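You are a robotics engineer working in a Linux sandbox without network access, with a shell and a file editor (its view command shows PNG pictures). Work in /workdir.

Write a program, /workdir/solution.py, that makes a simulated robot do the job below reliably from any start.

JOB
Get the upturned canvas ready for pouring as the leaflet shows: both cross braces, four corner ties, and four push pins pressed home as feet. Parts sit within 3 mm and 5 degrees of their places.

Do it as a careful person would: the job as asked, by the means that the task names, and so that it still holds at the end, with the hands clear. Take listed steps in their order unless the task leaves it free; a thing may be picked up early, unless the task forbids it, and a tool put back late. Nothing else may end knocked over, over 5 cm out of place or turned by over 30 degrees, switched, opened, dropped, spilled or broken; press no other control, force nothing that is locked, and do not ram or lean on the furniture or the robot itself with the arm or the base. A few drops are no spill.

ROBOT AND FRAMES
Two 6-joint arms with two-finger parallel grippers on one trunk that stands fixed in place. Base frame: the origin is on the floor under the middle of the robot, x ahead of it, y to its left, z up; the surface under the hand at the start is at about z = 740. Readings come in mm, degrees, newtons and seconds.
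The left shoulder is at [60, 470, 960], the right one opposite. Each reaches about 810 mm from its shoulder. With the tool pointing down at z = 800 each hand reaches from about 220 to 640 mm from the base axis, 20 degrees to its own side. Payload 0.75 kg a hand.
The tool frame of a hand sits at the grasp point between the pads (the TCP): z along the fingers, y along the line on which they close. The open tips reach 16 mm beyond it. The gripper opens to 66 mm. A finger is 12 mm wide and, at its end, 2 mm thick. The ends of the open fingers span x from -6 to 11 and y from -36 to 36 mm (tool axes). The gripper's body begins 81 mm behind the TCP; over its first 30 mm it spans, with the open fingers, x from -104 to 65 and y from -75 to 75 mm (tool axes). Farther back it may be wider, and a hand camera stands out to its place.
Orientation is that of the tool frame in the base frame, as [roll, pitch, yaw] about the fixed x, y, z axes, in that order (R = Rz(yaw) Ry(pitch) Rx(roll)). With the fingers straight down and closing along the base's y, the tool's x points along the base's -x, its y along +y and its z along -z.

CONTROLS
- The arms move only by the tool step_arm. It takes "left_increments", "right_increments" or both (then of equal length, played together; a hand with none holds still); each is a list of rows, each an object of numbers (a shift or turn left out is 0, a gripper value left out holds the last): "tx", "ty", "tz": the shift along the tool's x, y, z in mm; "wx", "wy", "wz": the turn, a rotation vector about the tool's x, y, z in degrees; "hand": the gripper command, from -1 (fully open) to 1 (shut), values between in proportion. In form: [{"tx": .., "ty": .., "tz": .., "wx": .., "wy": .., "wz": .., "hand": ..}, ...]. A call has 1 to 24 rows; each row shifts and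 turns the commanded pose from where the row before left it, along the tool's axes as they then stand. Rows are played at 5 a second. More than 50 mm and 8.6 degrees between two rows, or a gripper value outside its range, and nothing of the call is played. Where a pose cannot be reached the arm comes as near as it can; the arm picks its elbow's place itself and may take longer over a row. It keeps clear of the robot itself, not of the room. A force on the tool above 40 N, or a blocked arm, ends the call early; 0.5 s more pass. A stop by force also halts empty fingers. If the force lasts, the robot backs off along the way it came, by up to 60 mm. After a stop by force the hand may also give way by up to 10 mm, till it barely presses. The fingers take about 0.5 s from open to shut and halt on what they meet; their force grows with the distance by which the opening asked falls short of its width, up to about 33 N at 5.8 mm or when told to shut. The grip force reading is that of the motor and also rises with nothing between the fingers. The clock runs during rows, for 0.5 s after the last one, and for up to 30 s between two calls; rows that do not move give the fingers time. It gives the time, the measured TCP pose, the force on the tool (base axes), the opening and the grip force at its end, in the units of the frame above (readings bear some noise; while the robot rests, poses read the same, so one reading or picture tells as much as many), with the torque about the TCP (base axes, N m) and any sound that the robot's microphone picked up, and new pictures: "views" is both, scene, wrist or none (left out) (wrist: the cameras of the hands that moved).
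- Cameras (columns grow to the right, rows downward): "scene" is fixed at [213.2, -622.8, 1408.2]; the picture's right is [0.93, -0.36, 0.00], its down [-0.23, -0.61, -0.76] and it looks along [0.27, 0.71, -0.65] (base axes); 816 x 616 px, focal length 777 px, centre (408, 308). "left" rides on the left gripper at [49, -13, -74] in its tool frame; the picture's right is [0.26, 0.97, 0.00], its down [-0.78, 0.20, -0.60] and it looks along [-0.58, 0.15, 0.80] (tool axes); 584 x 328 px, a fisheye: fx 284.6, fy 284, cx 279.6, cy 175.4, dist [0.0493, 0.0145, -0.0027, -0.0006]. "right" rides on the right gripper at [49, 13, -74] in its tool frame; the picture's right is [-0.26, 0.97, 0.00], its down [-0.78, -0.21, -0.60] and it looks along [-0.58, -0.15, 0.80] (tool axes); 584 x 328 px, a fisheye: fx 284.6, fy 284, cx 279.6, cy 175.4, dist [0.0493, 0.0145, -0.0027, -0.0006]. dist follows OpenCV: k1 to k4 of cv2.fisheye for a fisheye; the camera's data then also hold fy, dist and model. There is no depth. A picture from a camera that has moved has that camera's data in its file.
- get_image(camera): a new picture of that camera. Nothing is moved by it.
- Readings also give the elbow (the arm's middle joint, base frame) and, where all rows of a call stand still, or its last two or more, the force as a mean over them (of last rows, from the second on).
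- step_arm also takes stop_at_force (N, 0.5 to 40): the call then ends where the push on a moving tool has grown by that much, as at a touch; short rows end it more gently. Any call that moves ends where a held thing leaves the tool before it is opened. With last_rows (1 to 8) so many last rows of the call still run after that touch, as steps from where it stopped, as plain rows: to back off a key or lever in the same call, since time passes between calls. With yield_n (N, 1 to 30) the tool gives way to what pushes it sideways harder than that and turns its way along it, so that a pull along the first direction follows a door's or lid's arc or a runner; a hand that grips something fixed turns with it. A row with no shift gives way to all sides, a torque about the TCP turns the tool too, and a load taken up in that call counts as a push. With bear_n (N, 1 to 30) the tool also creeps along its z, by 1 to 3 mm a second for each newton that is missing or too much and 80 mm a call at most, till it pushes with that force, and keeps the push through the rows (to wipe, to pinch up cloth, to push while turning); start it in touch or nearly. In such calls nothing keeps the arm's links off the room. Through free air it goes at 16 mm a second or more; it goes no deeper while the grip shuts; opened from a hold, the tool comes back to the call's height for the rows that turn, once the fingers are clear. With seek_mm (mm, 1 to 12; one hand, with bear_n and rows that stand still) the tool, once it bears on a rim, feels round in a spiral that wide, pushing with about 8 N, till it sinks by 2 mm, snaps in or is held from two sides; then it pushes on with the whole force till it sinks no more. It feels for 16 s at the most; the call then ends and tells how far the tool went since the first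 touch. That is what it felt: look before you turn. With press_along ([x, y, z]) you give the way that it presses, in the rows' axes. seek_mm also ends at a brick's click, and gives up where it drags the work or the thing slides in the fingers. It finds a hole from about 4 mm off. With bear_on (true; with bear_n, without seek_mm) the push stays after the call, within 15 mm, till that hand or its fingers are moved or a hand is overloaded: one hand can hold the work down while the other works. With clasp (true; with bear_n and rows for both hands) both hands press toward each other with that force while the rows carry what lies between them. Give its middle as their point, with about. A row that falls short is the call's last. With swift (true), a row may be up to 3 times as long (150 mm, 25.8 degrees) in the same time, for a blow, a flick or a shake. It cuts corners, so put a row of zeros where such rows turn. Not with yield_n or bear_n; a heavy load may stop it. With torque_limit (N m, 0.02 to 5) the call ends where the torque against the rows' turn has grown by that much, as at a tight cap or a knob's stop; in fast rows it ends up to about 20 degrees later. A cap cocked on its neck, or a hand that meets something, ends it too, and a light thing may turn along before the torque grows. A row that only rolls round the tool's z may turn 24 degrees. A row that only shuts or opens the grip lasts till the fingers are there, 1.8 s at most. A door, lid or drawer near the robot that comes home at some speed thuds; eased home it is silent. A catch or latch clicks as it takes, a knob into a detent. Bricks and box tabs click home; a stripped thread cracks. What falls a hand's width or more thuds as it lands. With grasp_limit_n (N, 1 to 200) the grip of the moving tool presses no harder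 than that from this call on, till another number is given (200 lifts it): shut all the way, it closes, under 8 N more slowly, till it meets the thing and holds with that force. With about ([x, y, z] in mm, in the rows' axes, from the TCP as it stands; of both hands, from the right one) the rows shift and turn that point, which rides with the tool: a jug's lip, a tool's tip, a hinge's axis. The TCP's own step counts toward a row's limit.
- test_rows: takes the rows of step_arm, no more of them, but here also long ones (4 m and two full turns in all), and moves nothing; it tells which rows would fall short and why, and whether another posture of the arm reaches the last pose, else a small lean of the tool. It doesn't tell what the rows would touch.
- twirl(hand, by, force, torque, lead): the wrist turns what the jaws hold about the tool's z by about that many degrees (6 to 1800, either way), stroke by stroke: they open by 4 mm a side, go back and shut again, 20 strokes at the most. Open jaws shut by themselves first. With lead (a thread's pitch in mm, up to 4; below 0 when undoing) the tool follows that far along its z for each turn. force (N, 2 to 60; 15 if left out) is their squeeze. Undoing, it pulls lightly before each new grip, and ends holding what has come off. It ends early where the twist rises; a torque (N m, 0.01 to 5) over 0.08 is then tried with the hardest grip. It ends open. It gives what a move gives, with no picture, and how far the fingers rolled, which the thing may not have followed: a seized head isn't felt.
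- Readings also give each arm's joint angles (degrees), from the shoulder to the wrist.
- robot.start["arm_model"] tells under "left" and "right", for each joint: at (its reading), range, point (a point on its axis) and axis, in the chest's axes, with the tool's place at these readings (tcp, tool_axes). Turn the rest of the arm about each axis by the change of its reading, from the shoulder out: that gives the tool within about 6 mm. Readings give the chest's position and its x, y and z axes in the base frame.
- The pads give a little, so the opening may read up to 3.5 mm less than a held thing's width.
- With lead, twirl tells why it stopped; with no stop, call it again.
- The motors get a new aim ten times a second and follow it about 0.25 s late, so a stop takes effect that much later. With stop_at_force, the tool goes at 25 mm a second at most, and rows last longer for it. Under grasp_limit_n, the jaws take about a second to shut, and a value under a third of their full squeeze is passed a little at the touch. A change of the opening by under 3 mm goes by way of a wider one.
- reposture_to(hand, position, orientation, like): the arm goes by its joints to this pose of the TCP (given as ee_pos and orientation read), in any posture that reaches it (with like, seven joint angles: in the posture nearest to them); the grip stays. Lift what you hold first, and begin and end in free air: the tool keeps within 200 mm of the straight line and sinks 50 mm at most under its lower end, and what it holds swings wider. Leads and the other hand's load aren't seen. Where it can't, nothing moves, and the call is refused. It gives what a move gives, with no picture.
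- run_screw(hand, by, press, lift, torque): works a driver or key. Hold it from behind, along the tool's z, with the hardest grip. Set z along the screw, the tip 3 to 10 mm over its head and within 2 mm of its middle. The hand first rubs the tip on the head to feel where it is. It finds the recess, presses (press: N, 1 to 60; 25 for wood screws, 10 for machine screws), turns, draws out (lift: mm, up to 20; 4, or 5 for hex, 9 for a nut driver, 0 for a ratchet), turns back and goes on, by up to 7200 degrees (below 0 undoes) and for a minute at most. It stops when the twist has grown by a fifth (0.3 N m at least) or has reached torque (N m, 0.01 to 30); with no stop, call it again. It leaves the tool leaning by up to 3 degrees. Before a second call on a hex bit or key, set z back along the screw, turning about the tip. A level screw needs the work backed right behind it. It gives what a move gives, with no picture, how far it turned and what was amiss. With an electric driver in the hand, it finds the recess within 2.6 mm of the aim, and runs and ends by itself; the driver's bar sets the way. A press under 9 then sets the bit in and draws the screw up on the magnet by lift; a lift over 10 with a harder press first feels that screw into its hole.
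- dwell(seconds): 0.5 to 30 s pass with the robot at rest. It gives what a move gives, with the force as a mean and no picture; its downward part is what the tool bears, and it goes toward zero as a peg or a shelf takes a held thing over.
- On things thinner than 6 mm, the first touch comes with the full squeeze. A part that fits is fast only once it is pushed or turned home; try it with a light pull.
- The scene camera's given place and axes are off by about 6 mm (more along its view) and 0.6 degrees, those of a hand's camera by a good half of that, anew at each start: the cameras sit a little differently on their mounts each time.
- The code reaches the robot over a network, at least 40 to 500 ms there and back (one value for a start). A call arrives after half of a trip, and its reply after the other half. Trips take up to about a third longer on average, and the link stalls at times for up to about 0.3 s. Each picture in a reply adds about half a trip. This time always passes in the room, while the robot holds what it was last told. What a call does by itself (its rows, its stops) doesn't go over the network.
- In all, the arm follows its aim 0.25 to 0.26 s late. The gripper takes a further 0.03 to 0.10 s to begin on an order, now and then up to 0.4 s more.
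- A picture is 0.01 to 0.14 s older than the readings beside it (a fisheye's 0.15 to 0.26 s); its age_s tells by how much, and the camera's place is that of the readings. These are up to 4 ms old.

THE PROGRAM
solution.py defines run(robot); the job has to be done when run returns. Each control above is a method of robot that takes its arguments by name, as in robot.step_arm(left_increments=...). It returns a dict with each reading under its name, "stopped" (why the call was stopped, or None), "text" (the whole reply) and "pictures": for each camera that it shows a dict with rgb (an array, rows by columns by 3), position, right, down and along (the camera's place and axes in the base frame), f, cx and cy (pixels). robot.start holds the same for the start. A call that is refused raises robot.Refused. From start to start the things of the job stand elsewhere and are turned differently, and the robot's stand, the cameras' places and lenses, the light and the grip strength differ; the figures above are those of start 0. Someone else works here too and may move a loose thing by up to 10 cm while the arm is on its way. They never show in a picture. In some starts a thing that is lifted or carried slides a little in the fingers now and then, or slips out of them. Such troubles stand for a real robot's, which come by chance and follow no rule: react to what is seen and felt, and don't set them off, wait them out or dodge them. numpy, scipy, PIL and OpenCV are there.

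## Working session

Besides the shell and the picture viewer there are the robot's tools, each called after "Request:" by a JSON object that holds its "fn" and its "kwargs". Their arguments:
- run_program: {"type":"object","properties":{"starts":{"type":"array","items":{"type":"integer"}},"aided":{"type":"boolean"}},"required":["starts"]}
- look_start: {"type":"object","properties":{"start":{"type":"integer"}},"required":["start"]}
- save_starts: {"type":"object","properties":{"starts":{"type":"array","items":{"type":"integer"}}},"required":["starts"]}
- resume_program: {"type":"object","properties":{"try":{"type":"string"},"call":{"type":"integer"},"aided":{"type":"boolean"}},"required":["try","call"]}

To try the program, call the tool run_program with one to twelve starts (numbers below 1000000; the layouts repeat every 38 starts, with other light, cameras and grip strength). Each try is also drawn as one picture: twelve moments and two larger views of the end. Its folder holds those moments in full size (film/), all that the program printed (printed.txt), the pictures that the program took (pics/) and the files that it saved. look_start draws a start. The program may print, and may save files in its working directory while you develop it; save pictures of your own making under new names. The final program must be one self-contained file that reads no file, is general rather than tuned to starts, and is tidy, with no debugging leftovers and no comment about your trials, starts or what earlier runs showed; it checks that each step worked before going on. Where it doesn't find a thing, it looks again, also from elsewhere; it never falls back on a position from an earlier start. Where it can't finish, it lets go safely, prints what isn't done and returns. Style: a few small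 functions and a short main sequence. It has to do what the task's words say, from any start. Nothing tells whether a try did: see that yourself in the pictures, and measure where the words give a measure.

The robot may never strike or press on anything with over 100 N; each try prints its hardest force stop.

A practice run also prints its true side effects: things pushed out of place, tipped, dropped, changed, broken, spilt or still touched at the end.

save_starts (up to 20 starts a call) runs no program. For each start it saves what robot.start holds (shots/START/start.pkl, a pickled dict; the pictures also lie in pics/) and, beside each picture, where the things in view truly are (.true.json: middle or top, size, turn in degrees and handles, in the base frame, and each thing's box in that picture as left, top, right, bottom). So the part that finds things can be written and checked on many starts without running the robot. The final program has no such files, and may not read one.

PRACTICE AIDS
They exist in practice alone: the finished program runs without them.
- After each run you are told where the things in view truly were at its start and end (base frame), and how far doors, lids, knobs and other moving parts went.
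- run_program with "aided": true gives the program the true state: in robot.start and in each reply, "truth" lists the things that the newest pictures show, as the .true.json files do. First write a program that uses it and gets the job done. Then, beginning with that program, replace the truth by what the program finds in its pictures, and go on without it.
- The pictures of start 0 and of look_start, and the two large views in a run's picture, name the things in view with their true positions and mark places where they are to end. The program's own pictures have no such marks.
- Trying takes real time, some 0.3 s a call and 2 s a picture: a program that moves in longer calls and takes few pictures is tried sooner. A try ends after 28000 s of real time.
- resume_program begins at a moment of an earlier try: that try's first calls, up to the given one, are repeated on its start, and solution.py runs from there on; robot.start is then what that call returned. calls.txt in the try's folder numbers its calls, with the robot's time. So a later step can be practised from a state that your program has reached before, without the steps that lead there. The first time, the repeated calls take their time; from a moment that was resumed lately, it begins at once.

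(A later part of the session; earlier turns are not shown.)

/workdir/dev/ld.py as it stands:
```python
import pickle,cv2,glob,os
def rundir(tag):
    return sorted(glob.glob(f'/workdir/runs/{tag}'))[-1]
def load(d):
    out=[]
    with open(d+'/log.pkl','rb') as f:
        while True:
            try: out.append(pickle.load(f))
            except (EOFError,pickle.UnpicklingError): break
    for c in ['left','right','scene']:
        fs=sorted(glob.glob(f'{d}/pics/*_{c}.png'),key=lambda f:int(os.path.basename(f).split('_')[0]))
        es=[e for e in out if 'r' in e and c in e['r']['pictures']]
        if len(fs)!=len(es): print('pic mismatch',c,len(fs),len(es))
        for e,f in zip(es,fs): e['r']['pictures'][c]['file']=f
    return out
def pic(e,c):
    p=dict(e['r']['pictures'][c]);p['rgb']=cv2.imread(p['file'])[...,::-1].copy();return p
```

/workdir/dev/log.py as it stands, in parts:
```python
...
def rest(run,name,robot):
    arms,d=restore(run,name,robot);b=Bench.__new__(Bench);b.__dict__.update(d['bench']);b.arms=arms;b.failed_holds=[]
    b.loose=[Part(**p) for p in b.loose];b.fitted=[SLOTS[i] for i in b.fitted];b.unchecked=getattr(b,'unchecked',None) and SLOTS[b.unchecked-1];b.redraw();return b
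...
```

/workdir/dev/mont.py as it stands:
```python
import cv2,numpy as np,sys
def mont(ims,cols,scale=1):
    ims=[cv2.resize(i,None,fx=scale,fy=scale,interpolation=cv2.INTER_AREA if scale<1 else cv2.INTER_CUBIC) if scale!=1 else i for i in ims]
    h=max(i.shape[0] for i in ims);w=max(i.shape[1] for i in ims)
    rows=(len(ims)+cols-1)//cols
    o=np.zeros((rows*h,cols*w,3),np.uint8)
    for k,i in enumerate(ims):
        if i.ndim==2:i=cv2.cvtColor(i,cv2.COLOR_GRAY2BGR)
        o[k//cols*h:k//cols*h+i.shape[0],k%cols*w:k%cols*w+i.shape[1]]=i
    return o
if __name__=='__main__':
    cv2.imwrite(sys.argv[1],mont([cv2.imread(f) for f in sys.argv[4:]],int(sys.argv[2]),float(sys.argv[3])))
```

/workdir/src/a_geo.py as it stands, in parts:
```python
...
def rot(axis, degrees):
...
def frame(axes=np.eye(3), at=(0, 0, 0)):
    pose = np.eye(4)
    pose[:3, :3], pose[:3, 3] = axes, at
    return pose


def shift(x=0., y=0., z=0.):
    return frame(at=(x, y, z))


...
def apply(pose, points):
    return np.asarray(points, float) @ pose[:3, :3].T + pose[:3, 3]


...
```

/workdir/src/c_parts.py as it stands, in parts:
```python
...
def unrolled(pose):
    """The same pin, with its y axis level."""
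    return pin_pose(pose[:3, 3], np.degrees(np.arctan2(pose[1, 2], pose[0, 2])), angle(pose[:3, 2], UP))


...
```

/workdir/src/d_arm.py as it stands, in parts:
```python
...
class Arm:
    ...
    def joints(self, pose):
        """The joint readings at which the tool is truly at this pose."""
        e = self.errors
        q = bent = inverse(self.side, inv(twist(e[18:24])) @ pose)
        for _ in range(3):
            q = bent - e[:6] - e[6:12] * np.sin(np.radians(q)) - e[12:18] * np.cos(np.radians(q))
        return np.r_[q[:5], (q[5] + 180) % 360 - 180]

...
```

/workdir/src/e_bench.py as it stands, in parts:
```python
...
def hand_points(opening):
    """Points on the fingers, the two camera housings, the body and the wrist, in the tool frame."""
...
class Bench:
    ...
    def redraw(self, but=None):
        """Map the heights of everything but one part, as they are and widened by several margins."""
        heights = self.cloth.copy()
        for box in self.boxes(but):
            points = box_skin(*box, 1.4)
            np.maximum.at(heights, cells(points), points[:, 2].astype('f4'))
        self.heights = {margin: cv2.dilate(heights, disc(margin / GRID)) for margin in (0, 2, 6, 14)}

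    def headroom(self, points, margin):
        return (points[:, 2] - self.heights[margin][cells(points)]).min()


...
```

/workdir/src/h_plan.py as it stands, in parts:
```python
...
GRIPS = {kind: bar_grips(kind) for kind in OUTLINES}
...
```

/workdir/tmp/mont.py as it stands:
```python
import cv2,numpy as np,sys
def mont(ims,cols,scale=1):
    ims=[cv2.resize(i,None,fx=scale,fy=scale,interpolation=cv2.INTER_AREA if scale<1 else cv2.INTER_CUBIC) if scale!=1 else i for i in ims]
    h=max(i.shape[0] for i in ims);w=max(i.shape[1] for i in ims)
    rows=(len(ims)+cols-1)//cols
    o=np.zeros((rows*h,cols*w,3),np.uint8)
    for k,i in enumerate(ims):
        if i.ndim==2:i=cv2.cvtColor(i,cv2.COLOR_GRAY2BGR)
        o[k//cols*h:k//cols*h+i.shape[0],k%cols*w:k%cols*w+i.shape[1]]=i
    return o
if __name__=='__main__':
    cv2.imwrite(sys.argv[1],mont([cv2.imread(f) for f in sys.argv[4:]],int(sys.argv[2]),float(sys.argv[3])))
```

```bash
cd /workdir; cat src/d_arm.py src/g_survey.py
```

```text
# ---------------------------------------------------------------- one arm

# Expected size of an arm's errors: joint offsets, their sine and cosine parts, pose of its base, pose of its camera.
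ERROR_SPREAD = np.array([1.2, 1.5, 1.5, 4, 4, 4] + [.4] * 12 + [15] * 3 + [.4] * 3 + [3] * 3 + [.35] * 3)
DEAD_BAND = np.array([.35, .8, .35, .15, .12, .4])  # how far a joint's command leads it before it moves
STIFFNESS = np.array([1.7, 4.4, 4.5, 1., 1.2, .18])  # N m per degree
WIDE, FINGERTIP = 66., (PAD_X, 0, TIP_Z)
LIGHT_SQUEEZE, FULL_SQUEEZE = 6, 200  # N


class Trouble(Exception):
    """A step did not go as planned."""


class Arm:
    def __init__(self, robot, name):
        self.robot, self.name, self.side = robot, name, SIDES[name]
        self.errors = np.zeros(len(ERROR_SPREAD))
        self.grip, self.parked, self.snapped = -1., False, False
        self.balances = [white_balance(robot.start['pictures'][name]['rgb'])]
        self.read(robot.start)
        self.aim = self.q
        self.mount = inv(self.reading) @ camera_pose(robot.start['pictures'][name])

    def read(self, reply):
        axes = Rotation.from_euler('xyz', reply[self.name + '_orientation'], degrees=True).as_matrix()
        self.reading = frame(axes, reply[self.name + '_ee_pos'])
        self.q = inverse(self.side, self.reading)
        self.snapped |= 'snap' in reply['text']
        self.opening, self.force = reply[self.name + '_width'], np.array(reply[self.name + '_contact_force'])

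    def true(self, reading, errors=None):
        """Where the tool is at this reading."""
        e = self.errors if errors is None else errors
        q = inverse(self.side, reading)
        bent = q + e[:6] + e[6:12] * np.sin(np.radians(q)) + e[12:18] * np.cos(np.radians(q))
        return twist(e[18:24]) @ forward(self.side, bent) @ inv(forward(self.side, q)) @ reading

    def joints(self, pose):
        """The joint readings at which the tool is truly at this pose."""
        e = self.errors
        q = bent = inverse(self.side, inv(twist(e[18:24])) @ pose)
        for _ in range(3):
            q = bent - e[:6] - e[6:12] * np.sin(np.radians(q)) - e[12:18] * np.cos(np.radians(q))
        return np.r_[q[:5], (q[5] + 180) % 360 - 180]

    def camera(self, reading, errors):
        return self.true(reading, errors) @ self.mount @ twist(errors[24:])

    @property
    def pose(self):
        return self.true(self.reading)

    @property
    def loaded(self):
        return self.grip == 1 and self.opening > 7

    def rows(self, waypoints, step, rest):
        poses, q = [forward(self.side, self.aim)], self.aim
        for goal in waypoints:
            for n in itertools.count(1):
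                leg = [forward(self.side, at) for at in np.linspace(q, goal, n + 1)]
                moves = np.array([untwist(inv(a) @ b) for a, b in zip(leg, leg[1:])])
                if norm(moves[:, :3]).max() <= step and norm(moves[:, 3:]).max() <= 8:
                    break
            poses, q = poses + leg[1:], goal
        poses += poses[-1:] * rest
        return [dict(zip(('tx', 'ty', 'tz', 'wx', 'wy', 'wz'), untwist(inv(a) @ b).round(4).tolist()), hand=self.grip)
                for a, b in zip(poses, poses[1:])]

    def play(self, waypoints, step=25, rest=0, touching=False, **options):
        """Aim the joints through these angles, in rows of at most step mm."""
        rows = self.rows(waypoints, step, rest)
        for first in range(0, len(rows), 24):
            try:
                reply = self.robot.step_arm(**{self.name + '_increments': rows[first:first + 24]}, **options)
            except self.robot.Refused as refusal:
                raise Trouble(str(refusal))
            self.read(reply)
            if reply['stopped']:
                self.aim = self.q
                raise Trouble(reply['stopped'])
        self.aim = waypoints[-1] if len(waypoints) else self.aim
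        if not touching:
            self.aim = self.q + np.clip(self.aim - self.q, -DEAD_BAND, DEAD_BAND)
        note(h=self.name, aim=self.aim, q=self.q, pose=self.pose, force=self.force)  # DBG

    def follow(self, waypoints, step=25, **options):
        """Go through these joint angles, with every joint's aim leading by its dead band."""
        moves = np.diff([self.q, *waypoints], axis=0)
        leads = .85 * DEAD_BAND * np.tanh(6 * moves / (norm(moves)[:, None] + 1))
        ahead = [q - .8 * move + lead if k == 0 else q + lead
                 for q, move, lead in zip(waypoints, moves, leads) if norm(move) > .05 for k in (0, 1)]
        self.play(ahead, step, **options)

    def move(self, pose, step=15, **options):
        self.follow([self.joints(pose)], step, **options)

    def jacobian(self, point):
        """How a point of the tool moves (x, y, z) and how the tool yaws, per degree of each joint."""
        pose, nudged = self.pose, [self.true(forward(self.side, self.q + d)) for d in np.eye(6) * .01]
        return np.array([self.miss(other, point, pose) for other in nudged]).T / .01

    def miss(self, goal, point, pose=None):
        pose = self.pose if pose is None else pose
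        return np.r_[apply(goal, point) - apply(pose, point), untwist(goal @ inv(pose))[5]]

    def steer(self, point, way):
        """The change of aim that moves a point by x, y, z and yaw: by the free-running wrist, and the shoulder to sink."""
        slopes, change = self.jacobian(point), np.zeros(6)
        change[[1, 3, 4, 5]] = np.linalg.solve(slopes[:, [1, 3, 4, 5]], way)
        if change[1] < 0 or way[2] >= 0:
            change[1], change[3:] = 0, np.linalg.solve(slopes[[0, 1, 3], 3:], np.delete(way, 2))
        return change / max(1, abs(change).max() / 4)

    def glide(self, goal, point=FINGERTIP, level=1., pace=2., gain=.6, tries=14):
        """Ease a point of the tool down to a pose, to within level of it sideways. Gives False if it is held up."""
        stalls, shoulder_joint = 0, np.eye(6)[1]
        for _ in range(tries):
            miss, before, lead = self.miss(goal, point), self.q[1], (self.aim - self.q)[1]
            note(glide=miss, force=self.force, lead=self.aim - self.q)  # DBG
            aside, height = norm(miss[:2]), -miss[2]
            if aside < level and height < 1:
                return True
            sink = min(.7 * height, pace) * (height >= 1) * (.4 if aside > level + height / 3 else 1)
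            change = self.steer(point, np.r_[gain * miss[:2], -sink, gain * miss[3]])
            slack = max(0, .6 * DEAD_BAND[1] - lead) if sink else min(0, .3 * DEAD_BAND[1] - lead)
            self.play([self.aim + change + slack * shoulder_joint], 5, touching=True)
            stalls = (stalls + 1) * (self.q[1] - before < .45 * change[1])
            if stalls > 1 and (self.aim - self.q)[1] > DEAD_BAND[1] + .3 and self.force[2] > 4:
                break
        return self.miss(goal, point)[2] > -1

    def press(self, point, force, way=np.zeros(4)):
        """Bear down harder on a point of the tool by this force, as it moves this way."""
        torque = -np.degrees(self.jacobian(point)[2]) / 1000 * force
        self.play([self.aim + torque / STIFFNESS + self.steer(point, way)], 2.5, touching=True)

    def settle(self, goal, point=FINGERTIP, level=.5, height=1., turn=1., yaw=None, tries=20):
        """Bring a point of the tool to within level and height (mm) and turn (degrees) of a pose."""
        stuck = np.zeros(6)
        for k in range(tries):
            miss = apply(goal, point) - apply(self.pose, point)
            twisted = untwist(goal @ inv(self.pose))[3:]
            note(settle=k, miss=np.r_[miss, twisted], q=self.q, lead=self.aim - self.q, level=level)  # DBG
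            leaning, turned = norm(twisted[:2]) > turn, abs(twisted[2]) > (yaw or turn)
            if norm(miss[:2]) < level and abs(miss[2]) < height and not leaning and not turned:
                return True
            need, slopes = self.joints(goal) - self.q, self.jacobian(point)[:3]
            if not leaning and norm(miss) < 4:
                need[3:] = 0, 0, twisted[2] / self.pose[2, 2] * turned
            if abs(miss[2]) < height / 2:
                need[:3] = np.insert(np.linalg.solve(slopes[:2, [0, 2]], (miss - slopes[:, 3:] @ need[3:])[:2]), 1, 0)
            else:
                need[:3] = np.linalg.solve(slopes[:, :3], miss - slopes[:, 3:] @ need[3:])
            active = abs(need) > np.r_[.4 * level / norm(slopes.T[:3]), .15, .15, .05]
            way, before = np.sign(need) * active, self.q
            free_play = np.maximum(.75 * DEAD_BAND - way * (self.aim - self.q), 0)
            relax = .3 * (self.q - self.aim) * ~active
            self.play([self.aim + way * (free_play + .75 * abs(need) + .04 * stuck) + relax], step=4, touching=k > 0)
            stuck = np.minimum(stuck + 1, 3) * active * (way * (self.q - before) < .25 * abs(need))
        return False

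    def ease(self):
        """Stop pushing: aim at where the arm is."""
        self.play([self.q], touching=True)

    def fingers(self, opening, gently=False):
        self.grip = float(np.clip(1 - 2 * opening / WIDE, -1, 1))
        self.play([], rest=8 if gently else 3, grasp_limit_n=LIGHT_SQUEEZE if gently else FULL_SQUEEZE)

    def wait(self, seconds):
        self.read(self.robot.dwell(seconds=seconds))

    def photo(self):
        picture = self.robot.get_image(camera=self.name)['pictures'][self.name]
        if len(self.balances) < 15:
            self.balances.append(white_balance(picture['rgb']))
        note(look=self.name, pose=self.pose, camera=self.camera(self.reading, self.errors), gains=np.median(self.balances, 0), opening=self.opening, reading=self.reading)  # DBG
        return View(picture, self.camera(self.reading, self.errors), np.median(self.balances, 0))

    def look(self, margin=6):
        return self.photo().past_fingers(self.pose, self.opening, margin)


# ---------------------------------------------------------------- finding the things on the table

# Arm, spot in the board's frame, lean and roll of the tool.
SURVEY_VIEWS = [(1, (150, -40), 20, 30), (1, (80, -210), 10, 70), (1, (-70, -210), 0, 30), (1, (-140, -60), 0, -60),
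                (0, (-140, 60), 0, 60), (0, (-110, 240), 0, -20), (0, (20, 220), 10, -70), (0, (150, 290), 15, 60),
                (0, (150, 110), 20, -30), (0, (0, 60), 10, 0)]
FIGURE, FIGURE_HALF = shift(69, -127), (52, 52)  # the leaflet's brown view from above, from the middle of its foot


def board_green(view):
    return (view.red < -.03) & (view.red > -.13) & (abs(view.yellow) < .05)


def bar_brown(view):
    return (view.red > .1) & (view.red < .24) & (view.yellow > .04) & (view.yellow < view.red + .01)


def pin_red(view):
    return view.red - 1.2 * abs(view.yellow) > .16


def cloth_dye(view):
    return (view.light > 120) & ((view.yellow > np.maximum(.15, 1.9 * view.red)) | (view.yellow < -.1) | (view.red < -.18))


def fuse(views, layer, points):
    """The mean of a layer over the views, at points in rows and columns. Near and steep views count most."""
    total, weights = 0, 1e-7
    for view in views:
        toward = view.camera[:3, 3] - points
        seen = sample(np.dstack([layer(view) * view.clear, view.clear]), view.project(points))
        weight = (toward[..., 2] / norm(toward)) ** 6 / norm(toward)
        total, weights = total + seen[..., 0] * weight, weights + seen[..., 1] * weight
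    return (total / weights).astype('f4')


def bench_map(views, layer, height):
    return fuse(views, layer, apply(shift(z=height) @ GRID_CENTRE, lattice(GRID_HALF, GRID)))


def match_rectangle(image, half, yaws):
    """Score, cell and yaw of the best place for a filled rectangle with an empty border; 1 is a perfect match."""
    found = []
    for yaw in yaws:
        beyond = (abs(lattice([int(norm(half[:2]) / GRID + 4) * GRID] * 2, GRID) @ rot('z', yaw))[..., :2] - half[:2]).max(2)
        inside, border = (beyond < 0) & (beyond > -14), (beyond > 2) & (beyond < 9)
        kernel = inside / inside.sum() - .8 * border / border.sum()
        _, score, _, cell = cv2.minMaxLoc(cv2.filter2D(image, -1, kernel, borderType=cv2.BORDER_CONSTANT))
        found.append((score, cell, yaw))
    return max(found)


def erase(image, box):
    rows, cols = cells(box_corners(*box))
    cv2.fillConvexPoly(image, cv2.convexHull(np.c_[cols, rows].astype('i4')), 0)


def find_fixtures(bench, views):
    """Place the board and the leaflet."""
    green = bench_map(views, board_green, BOARD) - .5
    erase(green, (bench.canvas, (CANVAS_HALF, CANVAS_HALF, 1)))
    score, cell, yaw = match_rectangle(green + .5, BOARD_HALF, np.arange(-10, 10.1, .5))
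    dbg('board', score, cell_place(*cell), yaw)
    if score > .45:
        bench.board = flat(*cell_place(*cell), BOARD - BOARD_HALF[2], yaw)
    if bench.board is None:
        raise Trouble('the board cannot be found')
    strip, found = lattice((66, 260), GRID), []
    for ahead in range(130, 290, 3):
        foot = bench.board @ frame(rot('y', -LEAFLET_SLOPE), (ahead, 0, -BOARD_HALF[2]))
        brown = fuse(views[::2], lambda view: (view.red > .04) & (view.yellow > .04), apply(foot @ FIGURE, strip))
        score, (col, row), _ = match_rectangle(brown, FIGURE_HALF, [0])
        found.append((score - .02 * abs(strip[row, col, 0]), foot @ shift(LEAFLET_HALF[0], strip[row, col, 1])))
    score, pose = max(found, key=lambda item: item[0])
    dbg('leaflet', score, apply(pose, (-LEAFLET_HALF[0], 0, 0)))
    if score > .4:
        bench.leaflet = pose
    if bench.leaflet is None:
        raise Trouble('the leaflet cannot be found')
    bench.redraw()


def map_cloth(views):
    """The height of the cloths: how far up from the table all views show their dye."""
    filled = [cv2.morphologyEx(bench_map(views, cloth_dye, TABLE + z), cv2.MORPH_OPEN, disc(3)) > .7 for z in range(6, 50, 10)]
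    filled[0] = cv2.dilate(filled[0].astype('u1'), disc(2)) > 0
    return (TABLE + 10 * np.cumprod(filled, 0).sum(0)).astype('f4')


def best_views(views, point, count):
    def merit(view):
        toward = view.camera[:3, 3] - point
        return view.sees(point + lattice((15, 15), 15).reshape(-1, 3)).mean() ** 2 * toward[2] / norm(toward) ** 2

    return sorted(views, key=merit, reverse=True)[:count]


def lap_sign(views, pose):
    """How clearly the top of a brace is cut across near its middle."""
    points = apply(pose @ shift(z=HALF_SIZE['upper brace'][2]), lattice((45, 6), 1))
    steps = []
    for view in best_views(views, pose[:3, 3], 4):
        light = np.log(sample(view.light, view.project(points)).mean(0) + 1)
        step = abs(light[3:] - light[:-3])
        steps.append(step[29:59].max() - np.percentile(np.r_[step[:26], step[62:]], 70))
    dbg('lap', np.array(steps))
    return np.median(steps)


def find_bars(bench, views):
    """The loose braces and ties. They are looked for on the board first, then on top of other things."""
    bars, known = [], bench.fitted_parts()
    for height in (BOARD + 7, FRAME_TOP, FRAME_TOP + 11):
        brown = bench_map(views, bar_brown, height) - .3
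        for kind, count in (('upper brace', 2), ('tie', 4)):
            for _ in range(count - sum(HALF_SIZE[part.kind] == HALF_SIZE[kind] for part in known + bars)):
                for box in [(bench.board @ HOLDER, np.add(HOLDER_HALF, 2))] + [part.box(3) for part in known + bars]:
                    erase(brown, box)
                score, cell, yaw = match_rectangle(brown + .3, HALF_SIZE[kind], range(0, 180, 3))
                guess = flat(*cell_place(*cell), height - 2, yaw)
                fit = fit_bar(kind, best_views(views, guess[:3, 3], 4), guess, (5, 5, 6, .5, 6, 4), (14, 10, 7, 5, 3, 2))
                dbg('bar', kind, score, fit.share, fit.pose[:3, 3], fit.pose[2, :2], yaw)
                if score < (.45 if kind == 'tie' else .62) or fit.share < .45:
                    break
                bars.append(Part(kind, fit.pose))
        if sum(part.kind != 'pin' for part in known + bars) == 6:
            break
    laps = {part: lap_sign(views, part.pose) for part in bars if part.kind != 'tie' and not known}
    if laps and max(laps.values()) > (.1 if len(laps) == 1 else .04):
        max(laps, key=laps.get).kind = 'lower brace'
    return bars


def solve_pin(views, centre):
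    """The best pin pose round a point, whichever way it lies, and how sure it is which end has the needle."""
    spread, edges = [6] * 3 + [30] * 3, functools.partial(pin_edges, YELLOWER)
    guesses = [pin_pose(centre, 0, 0)] + [pin_pose(centre, azimuth, 90) for azimuth in range(0, 180, 30)]
    guesses += [pin_pose(centre, azimuth, 50) for azimuth in range(0, 360, 90)]
    best = max((fit_edges(views, edges, guess, spread, (18, 12, 8, 5, 3)) for guess in guesses), key=lambda fit: fit.share)
    ways = [fit_pin(views, best.pose @ frame(rot('x', turn)), spread, (5, 3)) for turn in (0, 180)]
    needles = [sum(needle_sign(view, fit.pose) for view in views) + 1.5 * fit.share for fit in ways]
    dbg('pin', ways[0].pose[:3, 3], ways[0].pose[:3, 2], np.array([f.share for f in ways]), ways[0].seen, np.array(needles))
    return ways[np.argmax(needles)], abs(needles[0] - needles[1])


def find_pins(bench, views):
    heights, masked = (749, 756, 765, 774), [past_leaflet(bench, view) for view in views]
    red = np.array([cv2.GaussianBlur(bench_map(masked, pin_red, z), (0, 0), 2) for z in heights])
    pins, known = [], [part for part in bench.fitted_parts() if part.kind == 'pin']
    for _ in range(8):
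        for layer, pin in itertools.product(red, known + pins):
            erase(layer, pin.box(4))
        level, row, col = np.unravel_index(red.argmax(), red.shape)
        dbg('red', red.max(), cell_place(col, row), heights[level])
        if red.max() < .35 or len(known + pins) == 4:
            break
        centre = np.r_[cell_place(col, row), heights[level]]
        fit, _ = solve_pin([past_canvas(bench, view, centre) for view in best_views(views, centre, 4)], centre)
        red[:, max(row - 3, 0):row + 4, max(col - 3, 0):col + 4] = 0
        apart = all(norm(fit.pose[:3, 3] - pin.pose[:3, 3]) > (25 if pin in known else 12) for pin in known + pins)
        if fit.matched > 60 and fit.share > .3 and apart:
            pins.append(Part('pin', fit.pose))
    return pins


def past_leaflet(bench, view):
    """A view without the leaflet, whose pictures look like parts."""
    tiles = lattice((105, 175), 70).reshape(-1, 3)
    return view.without([box_corners(bench.leaflet @ shift(*tile), (40, 35, 1)) for tile in tiles], 0)


def past_canvas(bench, view, point):
    """A view without the canvas, if that may hide something at this point beside it."""
    if abs(apply(inv(bench.canvas), point)[:2]).max() < CANVAS_HALF + 3 or point[2] > FRAME_TOP - 5:
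        return view
    tiles = lattice((88, 88), 44).reshape(-1, 3)
    return view.without([box_corners(bench.canvas @ shift(*tile), (22, 22, 0)) for tile in tiles], 1)


def survey(bench, views=()):
    """Look over the whole bench and note what lies where."""
    views = list(views)
    for index, spot, lean, roll in SURVEY_VIEWS:
        arm = bench.arms[index]
        pose = aimed(bench, arm, apply(bench.board, (*spot, 8)), lean, 12 * bench.variation(), roll + 35 * bench.variation(), 220)
        if strain(arm, pose) < np.inf:
            travel(bench, arm, pose, rest=1)
            views.append(arm.look())
    find_fixtures(bench, views)
    masked = [past_leaflet(bench, view) for view in views]
    bench.cloth = map_cloth(masked[-len(SURVEY_VIEWS):])
    bench.loose, bench.surveyed = find_bars(bench, masked) + find_pins(bench, views), True
    bench.redraw()
```

```bash
cd /workdir; cat src/e_bench.py; cat dev/t10.py; cat dev/t9.py; ls tries 2>/dev/null | tail -15; ls
```

```text
# ---------------------------------------------------------------- what stands where, and moving clear of it

GRID, GRID_CENTRE, GRID_HALF = 2., shift(460, 60, 0), (320, 520)  # maps of the bench: step, middle and extent
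BOARD_HALF, HOLDER, HOLDER_HALF = (135, 265, 3), shift(0, 244, 8.5), (100, 18, 5.5)
LEAFLET_HALF, LEAFLET_SLOPE = (152, 210, 1), 61.
BODY_FRONT, BODY_TOP = 178., 832.  # the robot keeps its hands out of this corner
CLEAR_SIGHT = unit(np.array([0, -.3, 1]))  # where a hand's camera looks past the fingers, in its own axes


def box_corners(pose, half):
    return apply(pose, np.array(list(itertools.product((-1, 1), repeat=3))) * half)


def box_skin(pose, half, step):
    """Points all over the faces of a box."""
    spans = [np.linspace(-h, h, 2 + int(2 * h / step)) for h in half]
    faces = [np.meshgrid(*[span[[0, -1]] if i == k else span for i, span in enumerate(spans)]) for k in range(3)]
    return apply(pose, np.vstack([np.reshape(face, (3, -1)).T for face in faces]))


@functools.lru_cache
def hand_points(opening):
    """Points on the fingers, the two camera housings, the body and the wrist, in the tool frame."""
    points = []
    for finger in finger_corners(opening):
        for low, high, n in zip(finger, finger[1:], (16, 2, 2, 3)):
            sections = np.linspace(low, high, n)
            points.append(np.linspace(sections[:, [0, 1, 0, 2]], sections[:, [2, 3, 1, 3]], 5).reshape(-1, 3))
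    blocks = [((54, 0, -86), (11, 26, 11)), ((-79, 0, -119), (27, 24, 21)), ((0, 0, -91), (33, 75, 13)),
              ((0, 0, -170), (35, 35, 65))]
    return np.vstack(points + [box_skin(shift(*middle), half, 15) for middle, half in blocks])


def cells(points):
    """Rows and columns of points in the maps."""
    at = np.clip(points[..., :2] - GRID_CENTRE[:2, 3] + GRID_HALF, 0, np.multiply(2, GRID_HALF)) / GRID + .5
    return at[..., 1].astype(int), at[..., 0].astype(int)


def cell_place(col, row):
    return np.array([col, row]) * GRID - GRID_HALF + GRID_CENTRE[:2, 3]


@dataclass(eq=False)
class Part:
    kind: str
    pose: np.ndarray
    studied: bool = False

    def box(self, grow=0):
        return self.pose, np.add(HALF_SIZE[self.kind], grow)


class Bench:
    """The arms, and all that is known of the things on the table."""

    def __init__(self, robot):
        self.arms = [Arm(robot, name) for name in SIDES]
        self.canvas = self.board = self.leaflet = None
        self.cloth = np.full(np.add(cells(np.full(2, 1e4)), 1), TABLE, 'f4')
        self.loose, self.fitted, self.failed_holds, self.troubles = [], [], [], []
        self.surveyed, self.unchecked = False, None
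        self.redraw()

    def variation(self):
        """0, 1 or -1: changes with every trouble, so that things are looked for from other angles."""
        return (0, 1, -1)[len(self.troubles) % 3]

    def fitted_parts(self):
        return [Part(slot.kind, self.canvas @ slot.pose) for slot in self.fitted]

    def boxes(self, but):
        boxes = [part.box() for part in self.loose + self.fitted_parts() if part is not but]
        if self.canvas is not None:
            for side in (self.canvas @ frame(rot('z', turn)) for turn in range(0, 360, 90)):
                boxes.append((side @ shift(HOLE, 0, -1), (CANVAS_HALF - HOLE, CANVAS_HALF, 1)))
                boxes += [(side @ shift(HOLE, y, 4), (3, 3, 4)) for y in (-PEG, PEG)]
        if self.board is not None:
            boxes += [(self.board, BOARD_HALF), (self.board @ HOLDER, HOLDER_HALF)]
        return boxes + ([] if self.leaflet is None else [(self.leaflet, LEAFLET_HALF)])

    def redraw(self, but=None):
        """Map the heights of everything but one part, as they are and widened by several margins."""
        heights = self.cloth.copy()
        for box in self.boxes(but):
            points = box_skin(*box, 1.4)
            np.maximum.at(heights, cells(points), points[:, 2].astype('f4'))
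        self.heights = {margin: cv2.dilate(heights, disc(margin / GRID)) for margin in (0, 2, 6, 14)}

    def headroom(self, points, margin):
        return (points[:, 2] - self.heights[margin][cells(points)]).min()


def strain(arm, pose, opening=WIDE):
    """How awkward a pose is for an arm: 0 is easy, infinite is out of reach or too near the robot's own body."""
    q = arm.joints(pose)
    spare = np.array([q[2] - 38, q[4] - 16, 120 - q[4], 2 * (69.5 - q[1]), 135 - abs(q[3]), 3 * (170 - abs(q[5])), 22])
    if spare.min() >= 0 and pose[0, 3] < BODY_FRONT + 220:
        hand = apply(forward(arm.side, q), hand_points(opening))
        spare[-1] = 3 * np.maximum(hand[:, 0] - BODY_FRONT, hand[:, 2] - BODY_TOP).min()
    return np.inf if spare.min() < 0 else (np.maximum(1 - spare / 22, 0) ** 2).sum() * 6


def travel(bench, arm, goal, load=np.zeros((0, 3)), **options):
    """Go up, across and down to a pose, as low as is clear. The other arm first gets out of the way."""
    for other in bench.arms:
        if other is not arm:
            park(bench, other)
    arm.parked = False
    cross(bench, arm, goal, load, **options)


def cross(bench, arm, goal, load=np.zeros((0, 3)), **options):
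    body = np.vstack([hand_points(round(arm.opening)), hand_points(round(WIDE * (1 - arm.grip) / 2)), load])
    for level in np.arange(TABLE + 32, TABLE + 200, 8):
        ends = [arm.joints(shift(z=max(0, level - apply(pose, body)[:, 2].min())) @ pose) for pose in (arm.pose, goal)]
        way = np.linspace(*ends, 2 + int(np.abs((ends[1] - ends[0]) * [1, 1, 1, .4, .4, .2]).max()))
        if all(bench.headroom(apply(arm.true(forward(arm.side, q)), body), 14) > 10 for q in way):
            break
    dbg('cross', arm.name, level, ends[1])
    arm.follow([*ends, arm.joints(goal)], 30 if len(load) else 42, **options)


def park(bench, arm):
    if not arm.parked:
        cross(bench, arm, frame(DOWN, (290, 510 * arm.side, 960)))
        arm.parked = True


def aimed(bench, arm, target, lean, sideways, roll, distance, floor=0.):
    """A pose that shows a target in the clear part of the picture, drawn back as far as reach and room ask."""
    out = target - shoulder(arm.side)
    axes = rot('z', np.degrees(np.arctan2(out[1], out[0]))) @ rot('y', -lean) @ rot('x', sideways) @ DOWN @ rot('z', roll)
    pose = frame(axes, target - axes @ apply(arm.mount, distance * CLEAR_SIGHT))
    pose[2, 3] = max(pose[2, 3], floor)
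    for _ in range(80):
        if bench.headroom(apply(pose, hand_points(WIDE)), 14) < 12:
            pose[2, 3] += 4
        elif arm.joints(pose)[2] < 45:
            pose[:2, 3] -= 5 * unit(out[:2])
    return pose


from lib import *
import sys
run,ck=sys.argv[1].split(':');b=rest(run,ck,None)
p=max((p for p in b.loose if p.kind=='pin'),key=lambda p:p.pose[0,3]);print(p.pose)
b.redraw(but=p)
options=list(itertools.product(b.arms,GRIPS['pin']))
W=ways_to_take(b,p,options)
for (arm,g),h in sorted(W.items(),key=lambda x:x[1].cost)[:12]:
    print(arm.name,GRIPS['pin'].index(g),g.width,round(h.cost,1),'y',h.tool[:3,1],'z',h.tool[:3,2],'q',arm.joints(h.tool),'strain',round(strain(arm,h.tool),1),'skew',round(90-angle(h.tool[:3,1],p.pose[:3,2]),0),'tip',apply(h.tool,FINGERTIP),h.opening)
print(b.arms[0].errors)
from lib import *
import sys,time
for a in sys.argv[1:]:
    run,ck=a.split(':');b=rest(run,ck,None);slot=open_slots(b)[0]
    for p in b.loose:
        if p.kind=='pin' and p.studied:p.pose[2,3]=max(p.pose[2,3],748.5)
    t=time.time();m=plan(b,slot);print(a,m.arm.name,m.final,round(m.cost,1),m.part.pose[:3,3],m.put.part[:3,3],yaw_of(m.put.part),m.take.cost,m.put.cost,time.time()-t)
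__pycache__
build.sh
c.sh
d.sh
dev
final.sh
old
pics
runs
s.sh
shots
solution.py
src
start0
tmp
```

```bash
cd /workdir/dev; ls ../runs | tail -30 | tr '\n' ' '; ls ../runs/041_start101 | head -30 | tr '\n' ' '; python3 t10.py 041_start101:6_428; grep -n "left the\|leaves\|TROUBLE" ../runs/041_start94/dbg.txt | cut -c1-200; python3 - <<'P'
import pickle
s=pickle.load(open('/workdir/shots/25/start.pkl','rb'))
for j in s['arm_model']['left']['joints'] if 'joints' in s['arm_model']['left'] else s['arm_model']['left'].items(): print(j)
P
```

```text
035_start46 035_start48 036_start37 037_start37 038_start44 038_start45 038_start47 038_start51 038_start52 038_start53 038_start54 038_start55 038_start56 038_start63 038_start68 038_start75 039_start63 040_start63 041_start101 041_start60 041_start61 041_start64 041_start65 041_start67 041_start71 041_start72 041_start79 041_start82 041_start87 041_start94 calls.txt ck_0_0.pkl ck_0_59.pkl ck_0_61.pkl ck_1_113.pkl ck_1_120.pkl ck_1_144.pkl ck_2_190.pkl ck_2_195.pkl ck_2_215.pkl ck_3_287.pkl ck_3_294.pkl ck_4_334.pkl ck_4_340.pkl ck_5_378.pkl ck_5_383.pkl ck_6_424.pkl ck_6_428.pkl ck_6_433.pkl ck_7_473.pkl ck_7_480.pkl ck_7_486.pkl ck_7_510.pkl ck_8_554.pkl ck_8_559.pkl ck_8_563.pkl ck_8_584.pkl ck_8_612.pkl ck_8_616.pkl ck_8_637.pkl [[ -0.37  -0.92  -0.11 637.25]
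 [ -0.04  -0.11   0.99  60.76]
 [ -0.93   0.38   0.01 746.9 ]
 [  0.     0.     0.     1.  ]]
[ 0.53  0.26  0.21 -0.61 -1.28  1.55  0.06  0.07  0.03 -0.16 -0.02 -0.11  0.12 -0.11 -0.14  0.4  -0.04  0.   -2.23 -0.77  0.58 -0.18 -0.26  0.07 -2.84  0.2   0.57  0.06  0.11  0.14]
82:73 179s !! ['stopped in row 1 (left hand): the held thing left the tool; the commanded pose is now the measured one']
83:73 179s TROUBLE stopped in row 1 (left hand): the held thing left the tool; the commanded pose is now the measured one
417:618 1087s TROUBLE the pin sits badly in the fingers
515:776 1463s !! ['stopped in row 4 (left hand): the held thing left the tool; the commanded pose is now the measured one']
518:785 1475s TROUBLE stopped in row 4 (left hand): the held thing left the tool; the commanded pose is now the measured one
548:832 1588s !! ['stopped in row 5 (left hand): the held thing left the tool; the commanded pose is now the measured one']
551:843 1601s TROUBLE stopped in row 5 (left hand): the held thing left the tool; the commanded pose is now the measured one
586:887 1736s !! ['stopped in row 5 (left hand): the held thing left the tool; the commanded pose is now the measured one']
589:894 1745s TROUBLE stopped in row 5 (left hand): the held thing left the tool; the commanded pose is now the measured one
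('at', [52.22, 18.21, 0.0, 71.26, 0.02, 91.81, 52.0])
('range', [[-175.0, 175.0], [-104.0, 70.0], [0.0, 0.0], [2.0, 178.0], [-175.0, 175.0], [-105.0, 126.0], [-175.0, 175.0]])
('point', [[60.0, 470.0, -48.1], [60.0, 470.0, 0.0], [60.0, 470.0, 0.0], [152.1, 351.2, 266.4], [274.6, 193.1, 268.2], [335.9, 114.1, 269.1], [334.4, 115.9, 164.4]])
('axis', [[0.0, 0.0, -1.0], [0.7904, 0.6126, 0.0], [0.0, 0.0, 0.0], [0.7904, 0.6126, 0.0], [-0.6126, 0.7904, -0.0091], [0.7904, 0.6126, -0.0004], [0.0141, -0.0175, 0.9997]])
('slides', [False, False, False, False, False, False, False])
('tcp', [333.1, 117.6, 69.4])
('tool_axes', [[-0.9999, 0.003, 0.0133], [0.0032, 0.9998, 0.0175], [-0.0133, 0.0175, -0.9998]])
```

```bash
cd /workdir/dev; cat > t12.py <<'P'
from lib import *
import sys
for a in sys.argv[1:]:
    run,ck=a.split(':');b=rest(run,ck,None)
    p=max((p for p in b.loose if p.kind=='pin'),key=lambda p:p.pose[0,3]);print(a,p.pose[:3,3],p.pose[:3,2],p.studied,'board',b.board[:3,3],'leaflet',apply(b.leaflet,(-152,0,0)))
    b.redraw(but=p)
    for z in (p.pose[2,3],748.5):
      pose=unrolled(p.pose).copy();pose[2,3]=z
      R=[]
      for arm in b.arms:
        for gi,g in enumerate(GRIPS['pin']):
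          if not g.gentle: continue
          for skew in range(-38,39,6):
            for roll in range(0,360,3):
                turned=pose@frame(rot('z',roll));tool=frame(rot('z',skew)@turned[:3,:3],turned[:3,3])@g.tool
                if tool[2,2]>-.55 or abs(tool[2,1])>.55: continue
                q=arm.joints(tool)
                if q[1]>72 or q[2]<35: continue
                hand=hand_points(g.width+abs(skew)//4+4)
                fingers, body = apply(tool, hand[hand[:, 2] > -30]), apply(tool, hand[hand[:, 2] <= -30])
                lift = max(0, 1.3 - b.headroom(fingers, 0), 3 - b.headroom(body, 2))
                q2=arm.joints(shift(z=lift)@tool)
                R.append((max(lift-5,(q2[1]-69.5)*3,(38-q2[2])*2),lift,arm.name,gi,skew,roll,q[1:3].round(1),q2[1:3].round(1),round(b.headroom(fingers,0),1),round(b.headroom(body,2),1)))
      R.sort(key=lambda r:r[0])
      print(z)
      for r in R[:6]: print('  ',r)
P
python3 t12.py 041_start101:6_428 041_start101:8_637; ls ../runs/041_start101/ck_9*
```

```text
041_start101:6_428 [637.25  60.76 746.9 ] [-0.11  0.99  0.01] False board [488. -40. 743.] leaflet [648.57 -71.2  740.  ]
746.9006639453527
   (np.float64(-0.6851920480736), np.float64(4.3148079519264), 'left', 27, -32, 324, array([68.8, 38.7]), array([68.3, 38.9]), np.float64(-3.0), np.float64(9.1))
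   (np.float64(0.7831772135935893), np.float64(4.0348658280817515), 'left', 27, -20, 321, array([70.1, 37.4]), array([69.6, 37.6]), np.float64(-2.7), np.float64(6.5))
   (np.float64(0.8205169802336512), np.float64(5.820516980233651), 'left', 25, -20, 318, array([69. , 40.5]), array([68.2, 40.9]), np.float64(-4.5), np.float64(0.3))
   (np.float64(0.8205169802336512), np.float64(5.820516980233651), 'left', 27, -20, 318, array([68.3, 42.7]), array([67.5, 43. ]), np.float64(-4.5), np.float64(3.9))
   (np.float64(0.8864373129533076), np.float64(5.886437312953308), 'left', 27, -26, 321, array([67.9, 41.8]), array([67.2, 42.1]), np.float64(-4.6), np.float64(6.5))
   (np.float64(0.8864373129534213), np.float64(5.886437312953421), 'left', 25, -26, 321, array([68.9, 39.3]), array([68.1, 39.6]), np.float64(-4.6), np.float64(6.5))
748.5
   (np.float64(-1.8055209279790745), np.float64(2.715471897279076), 'left', 27, -32, 324, array([68.6, 38.8]), array([68.3, 38.9]), np.float64(-1.4), np.float64(10.7))
   (np.float64(-0.7788190744136729), np.float64(4.221180925586327), 'left', 25, -20, 318, array([68.8, 40.6]), array([68.2, 40.9]), np.float64(-2.9), np.float64(1.9))
   (np.float64(-0.7788190744136729), np.float64(4.221180925586327), 'left', 27, -20, 318, array([68.1, 42.8]), array([67.5, 43. ]), np.float64(-2.9), np.float64(5.5))
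   (np.float64(-0.7128987416940165), np.float64(4.2871012583059835), 'left', 27, -26, 321, array([67.7, 41.9]), array([67.2, 42.1]), np.float64(-3.0), np.float64(8.1))
   (np.float64(-0.7128987416939028), np.float64(4.287101258306097), 'left', 25, -26, 321, array([68.7, 39.4]), array([68.1, 39.6]), np.float64(-3.0), np.float64(8.1))
   (np.float64(-0.26672909384110444), np.float64(4.733270906158896), 'left', 27, -38, 324, array([67.8, 40.4]), array([67.2, 40.6]), np.float64(-3.4), np.float64(10.7))
041_start101:8_637 [637.25  60.76 746.9 ] [-0.11  0.99  0.01] False board [488. -40. 743.] leaflet [648.57 -71.2  740.  ]
746.9006639453527
   (np.float64(22.21955116633369), np.float64(27.21955116633369), 'left', 27, -26, 324, array([70.3, 35.5]), array([67.2, 36.5]), np.float64(-25.9), np.float64(-19.9))
   (np.float64(22.409866938591836), np.float64(27.409866938591836), 'left', 27, -20, 321, array([70.1, 37.4]), array([66.9, 38.5]), np.float64(-26.1), np.float64(-22.4))
   (np.float64(23.97692192606694), np.float64(28.97692192606694), 'left', 26, -20, 321, array([71.4, 35.1]), array([67.9, 36.5]), np.float64(-27.7), np.float64(-24.0))
   (np.float64(24.2680847231582), np.float64(29.2680847231582), 'left', 25, -32, 324, array([70. , 35.5]), array([66.8, 36.4]), np.float64(-28.0), np.float64(-19.9))
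   (np.float64(24.268084723158314), np.float64(29.268084723158314), 'left', 27, -32, 324, array([68.8, 38.7]), array([65.5, 39.6]), np.float64(-28.0), np.float64(-19.9))
   (np.float64(24.29417978290819), np.float64(29.29417978290819), 'left', 27, -26, 321, array([67.9, 41.8]), array([64.5, 42.9]), np.float64(-28.0), np.float64(-22.5))
748.5
   (np.float64(20.620215111686367), np.float64(25.620215111686367), 'left', 27, -26, 324, array([70.1, 35.6]), array([67.2, 36.5]), np.float64(-24.3), np.float64(-18.3))
   (np.float64(20.810530883944512), np.float64(25.810530883944512), 'left', 27, -20, 321, array([69.9, 37.5]), array([66.9, 38.5]), np.float64(-24.5), np.float64(-20.8))
   (np.float64(22.377585871419615), np.float64(27.377585871419615), 'left', 26, -20, 321, array([71.1, 35.2]), array([67.9, 36.5]), np.float64(-26.1), np.float64(-22.4))
   (np.float64(22.668748668510876), np.float64(27.668748668510876), 'left', 25, -32, 324, array([69.8, 35.6]), array([66.8, 36.4]), np.float64(-26.4), np.float64(-18.3))
   (np.float64(22.66874866851099), np.float64(27.66874866851099), 'left', 27, -32, 324, array([68.6, 38.8]), array([65.5, 39.6]), np.float64(-26.4), np.float64(-18.3))
   (np.float64(22.694843728260867), np.float64(27.694843728260867), 'left', 27, -26, 321, array([67.7, 41.9]), array([64.5, 42.9]), np.float64(-26.4), np.float64(-20.9))
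../runs/041_start101/ck_9_1009.pkl
../runs/041_start101/ck_9_1033.pkl
../runs/041_start101/ck_9_739.pkl
../runs/041_start101/ck_9_744.pkl
../runs/041_start101/ck_9_767.pkl
../runs/041_start101/ck_9_791.pkl
../runs/041_start101/ck_9_815.pkl
../runs/041_start101/ck_9_839.pkl
../runs/041_start101/ck_9_863.pkl
../runs/041_start101/ck_9_887.pkl
../runs/041_start101/ck_9_913.pkl
../runs/041_start101/ck_9_937.pkl
../runs/041_start101/ck_9_961.pkl
../runs/041_start101/ck_9_985.pkl
```

```bash
cd /workdir; sed -n '505,520p;540,552p;578,590p;612,632p' runs/041_start94/dbg.txt | cut -c1-190; grep -n "def past_parts" -A8 src/*.py; grep -n "def unrolled" -A6 src/*.py
```

```text
760 1380s viewpoints left 30.81
760 1380s cross left 796.0 [-45.33  43.07  74.38  30.93  51.13  71.18]
763 1413s cross left 772.0 [-43.72  45.55  75.94  32.5   46.95 -79.97]
765 1418s pin [537.58 139.49 747.08] [ 0.64  0.77 -0.01] [0.96 0.77] 194 [2.04 1.27]
765 1418s PLAN pin left False 25.8 [537.58 139.49 748.5 ] [353.  133.  754.5] 30.0 20.0
765 1418s cross left 772.0 [-39.76  40.94  84.26  25.48  30.08 -42.96]
767 1451s sight pin 94 0.94 [ 0.52  1.29 -0.05 -0.35  0.36  0.04]
770 1454s sight pin 91 0.91 [ 0.21 -0.03  0.06 -0.81 -0.58 -0.01]
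774 1458s at [ 0.37 -0.46 -0.32 -0.2 ] [0.5 0.2 0.1]
775 1461s shut 30.7 36
776 1463s !! ['stopped in row 4 (left hand): the held thing left the tool; the commanded pose is now the measured one']
776 1463s cross left 804.0 [-39.47  36.58  83.94  22.28  34.28 -39.  ]
778 1465s held 0.0 48 0.5 [  9.25   5.36  -0.46   0.07 -11.91   0.01]
785 1475s TROUBLE stopped in row 4 (left hand): the held thing left the tool; the commanded pose is now the measured one
791 1484s cross left 772.0 [-58.61  43.94  47.36   0.45  89.14   1.34]
793 1486s calshot 301 0.89 [389.32 -45.81 764.2    0.02   0.23   0.68]
815 1530s cross left 772.0 [-45.8   45.52  74.79  32.19  48.67  69.24]
817 1550s cross left 772.0 [ -44.35   43.37   77.96   32.45   47.16 -130.03]
820 1558s pin [535.34 135.67 747.18] [0.39 0.92 0.  ] [0.98 0.85] 192 [1.84 1.29]
820 1558s PLAN pin left False 15.93 [535.34 135.67 748.5 ] [351.47 130.69 754.5 ] 15.0 20.0
820 1558s cross left 772.0 [-37.26  46.18  69.6    5.23  50.3  165.39]
823 1578s sight pin 90 0.98 [ 1.17  0.54 -0.32 -0.32  1.13  0.02]
825 1580s sight pin 91 0.99 [-0.25 -0.33  0.25  0.04  0.17 -0.03]
831 1586s at [-0.15  0.35  1.38 -0.05] [-0.7  0.7  1.6]
832 1588s !! ['stopped in row 5 (left hand): the held thing left the tool; the commanded pose is now the measured one']
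832 1588s cross left 780.0 [-37.28  45.21  69.15   5.14  51.72 165.52]
834 1591s held 28.9 93 0.97 [ 1.11  0.42 -3.51 -0.16 -2.47 -0.  ]
843 1601s TROUBLE stopped in row 5 (left hand): the held thing left the tool; the commanded pose is now the measured one
846 1607s cross left 772.0 [-58.59  44.02  47.04   0.45  89.39   1.34]
872 1688s cross left 772.0 [ -44.31   43.45   77.81   32.41   47.22 -129.97]
875 1696s pin [535.59 135.49 747.87] [0.37 0.93 0.01] [0.99 0.88] 192 [2.15 1.35]
875 1696s PLAN pin left False 18.79 [535.59 135.49 748.5 ] [351.47 130.69 754.5 ] 15.0 20.0
875 1696s cross left 772.0 [-37.31  47.15  67.4    5.73  51.67 -15.64]
877 1722s sight pin 93 0.99 [ 2.35 -0.26  0.64 -0.57 -1.31  0.81]
882 1728s sight pin 95 0.99 [-0.28 -0.29  0.09  0.11  0.63  0.43]
885 1731s at [ 0.82 -0.8   0.6   0.01] [-2.6  2.3  0.6]
886 1734s shut 37.4 36
887 1736s !! ['stopped in row 5 (left hand): the held thing left the tool; the commanded pose is now the measured one']
887 1736s cross left 772.0 [-37.03  46.41  67.99   5.63  51.79 -15.29]
889 1738s held 28.5 94 1.0 [ 6.65 -0.53  0.2  -0.74 -0.39  0.  ]
894 1745s TROUBLE stopped in row 5 (left hand): the held thing left the tool; the commanded pose is now the measured one
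897 1750s cross left 772.0 [-58.59  44.02  47.04   0.45  89.39   1.34]
923 1827s cross left 772.0 [ -44.42   42.62   79.46   32.83   46.57 -130.65]
926 1835s pin [535.04 135.91 747.27] [ 0.36  0.93 -0.  ] [0.97 0.84] 192 [1.82 1.33]
926 1835s PLAN pin left False 22.21 [535.04 135.91 748.5 ] [353.  133.  754.5] 30.0 20.0
926 1835s cross left 788.0 [-41.89  41.05  83.05  30.32  34.62 125.89]
929 1863s sight pin 92 1.0 [ 1.11  1.04 -0.18 -0.31  1.44  0.03]
931 1865s sight pin 89 0.97 [ 0.23  0.13  0.01 -0.26  0.48  0.02]
935 1869s at [ 0.44 -0.12  1.34  0.32] [-0.2 -1.5  0.4]
936 1873s shut 38.1 36
938 1875s held 37.7 92 1.0 [-1.15 -2.12  3.26  3.56  1.32 -0.05]
938 1875s cross left 796.0 [-42.33  39.4   78.07 -13.    78.53 -35.27]
941 1883s held 37.4 92 1.0 [-0.93  0.51 -0.56  3.78  1.86 -0.03]
948 1892s PLAN pin right True 1.54 [351.85 134.11 754.5 ] [ 298.49 -139.01  778.5 ] 40.0 50.0
948 1892s cross left 772.0 [  8.79 -20.16 129.76   0.58  70.98  11.18]
949 1897s cross right 772.0 [ 58.48  56.48  57.12  33.03  38.53 -55.5 ]
951 1902s sight pin 89 0.99 [ -0.05   1.66  -0.54 -21.77  -0.62  -0.01]
951 1902s PLAN pin left False 10.09 [350.19 134.65 754.45] [303.31 -46.94 772.5 ] 12.6 12.0
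951 1902s cross right 780.0 [ -9.2  -19.65 129.66  -2.44  72.29  -9.89]
952 1922s cross left 772.0 [-54.64  35.69  89.23  12.42  62.94  53.43]
954 1926s sight pin 81 0.84 [ 0.46  1.14  0.12  0.31 -0.24  0.01]
960 1932s sight pin 89 0.93 [ 0.35 -0.3  -0.36 -0.04  0.42  0.01]
964 1936s at [ 0.45 -0.81  0.52  0.18] [-1.2  1.5  1.5]
src/f_cal.py:26:def past_parts(view, parts):
src/f_cal.py-27-    return view.without([box_corners(part.pose @ shift(x), np.array(HALF_SIZE[part.kind]) / [4, 1, 1])
src/f_cal.py-28-                         for part in parts for x in np.linspace(-.75, .75, 4) * HALF_SIZE[part.kind][0]], 1)
src/f_cal.py-29-
src/f_cal.py-30-
src/f_cal.py-31-def search_canvas(view, near, fitted=()):
src/f_cal.py-32-    """The canvas in a picture, close to a pose or else anywhere round it; None if it isn't there."""
src/f_cal.py-33-    for span, yaws in ((48, (-5, 0, 5)), (160, range(-42, 43, 6))):
src/f_cal.py-34-        fits = []
src/c_parts.py:72:def unrolled(pose):
src/c_parts.py-73-    """The same pin, with its y axis level."""
src/c_parts.py-74-    return pin_pose(pose[:3, 3], np.degrees(np.arctan2(pose[1, 2], pose[0, 2])), angle(pose[:3, 2], UP))
src/c_parts.py-75-
src/c_parts.py-76-
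src/c_parts.py-77-def needle_sign(view, pose):
src/c_parts.py-78-    """How much a thin ridge stands out where the needle would be."""
```

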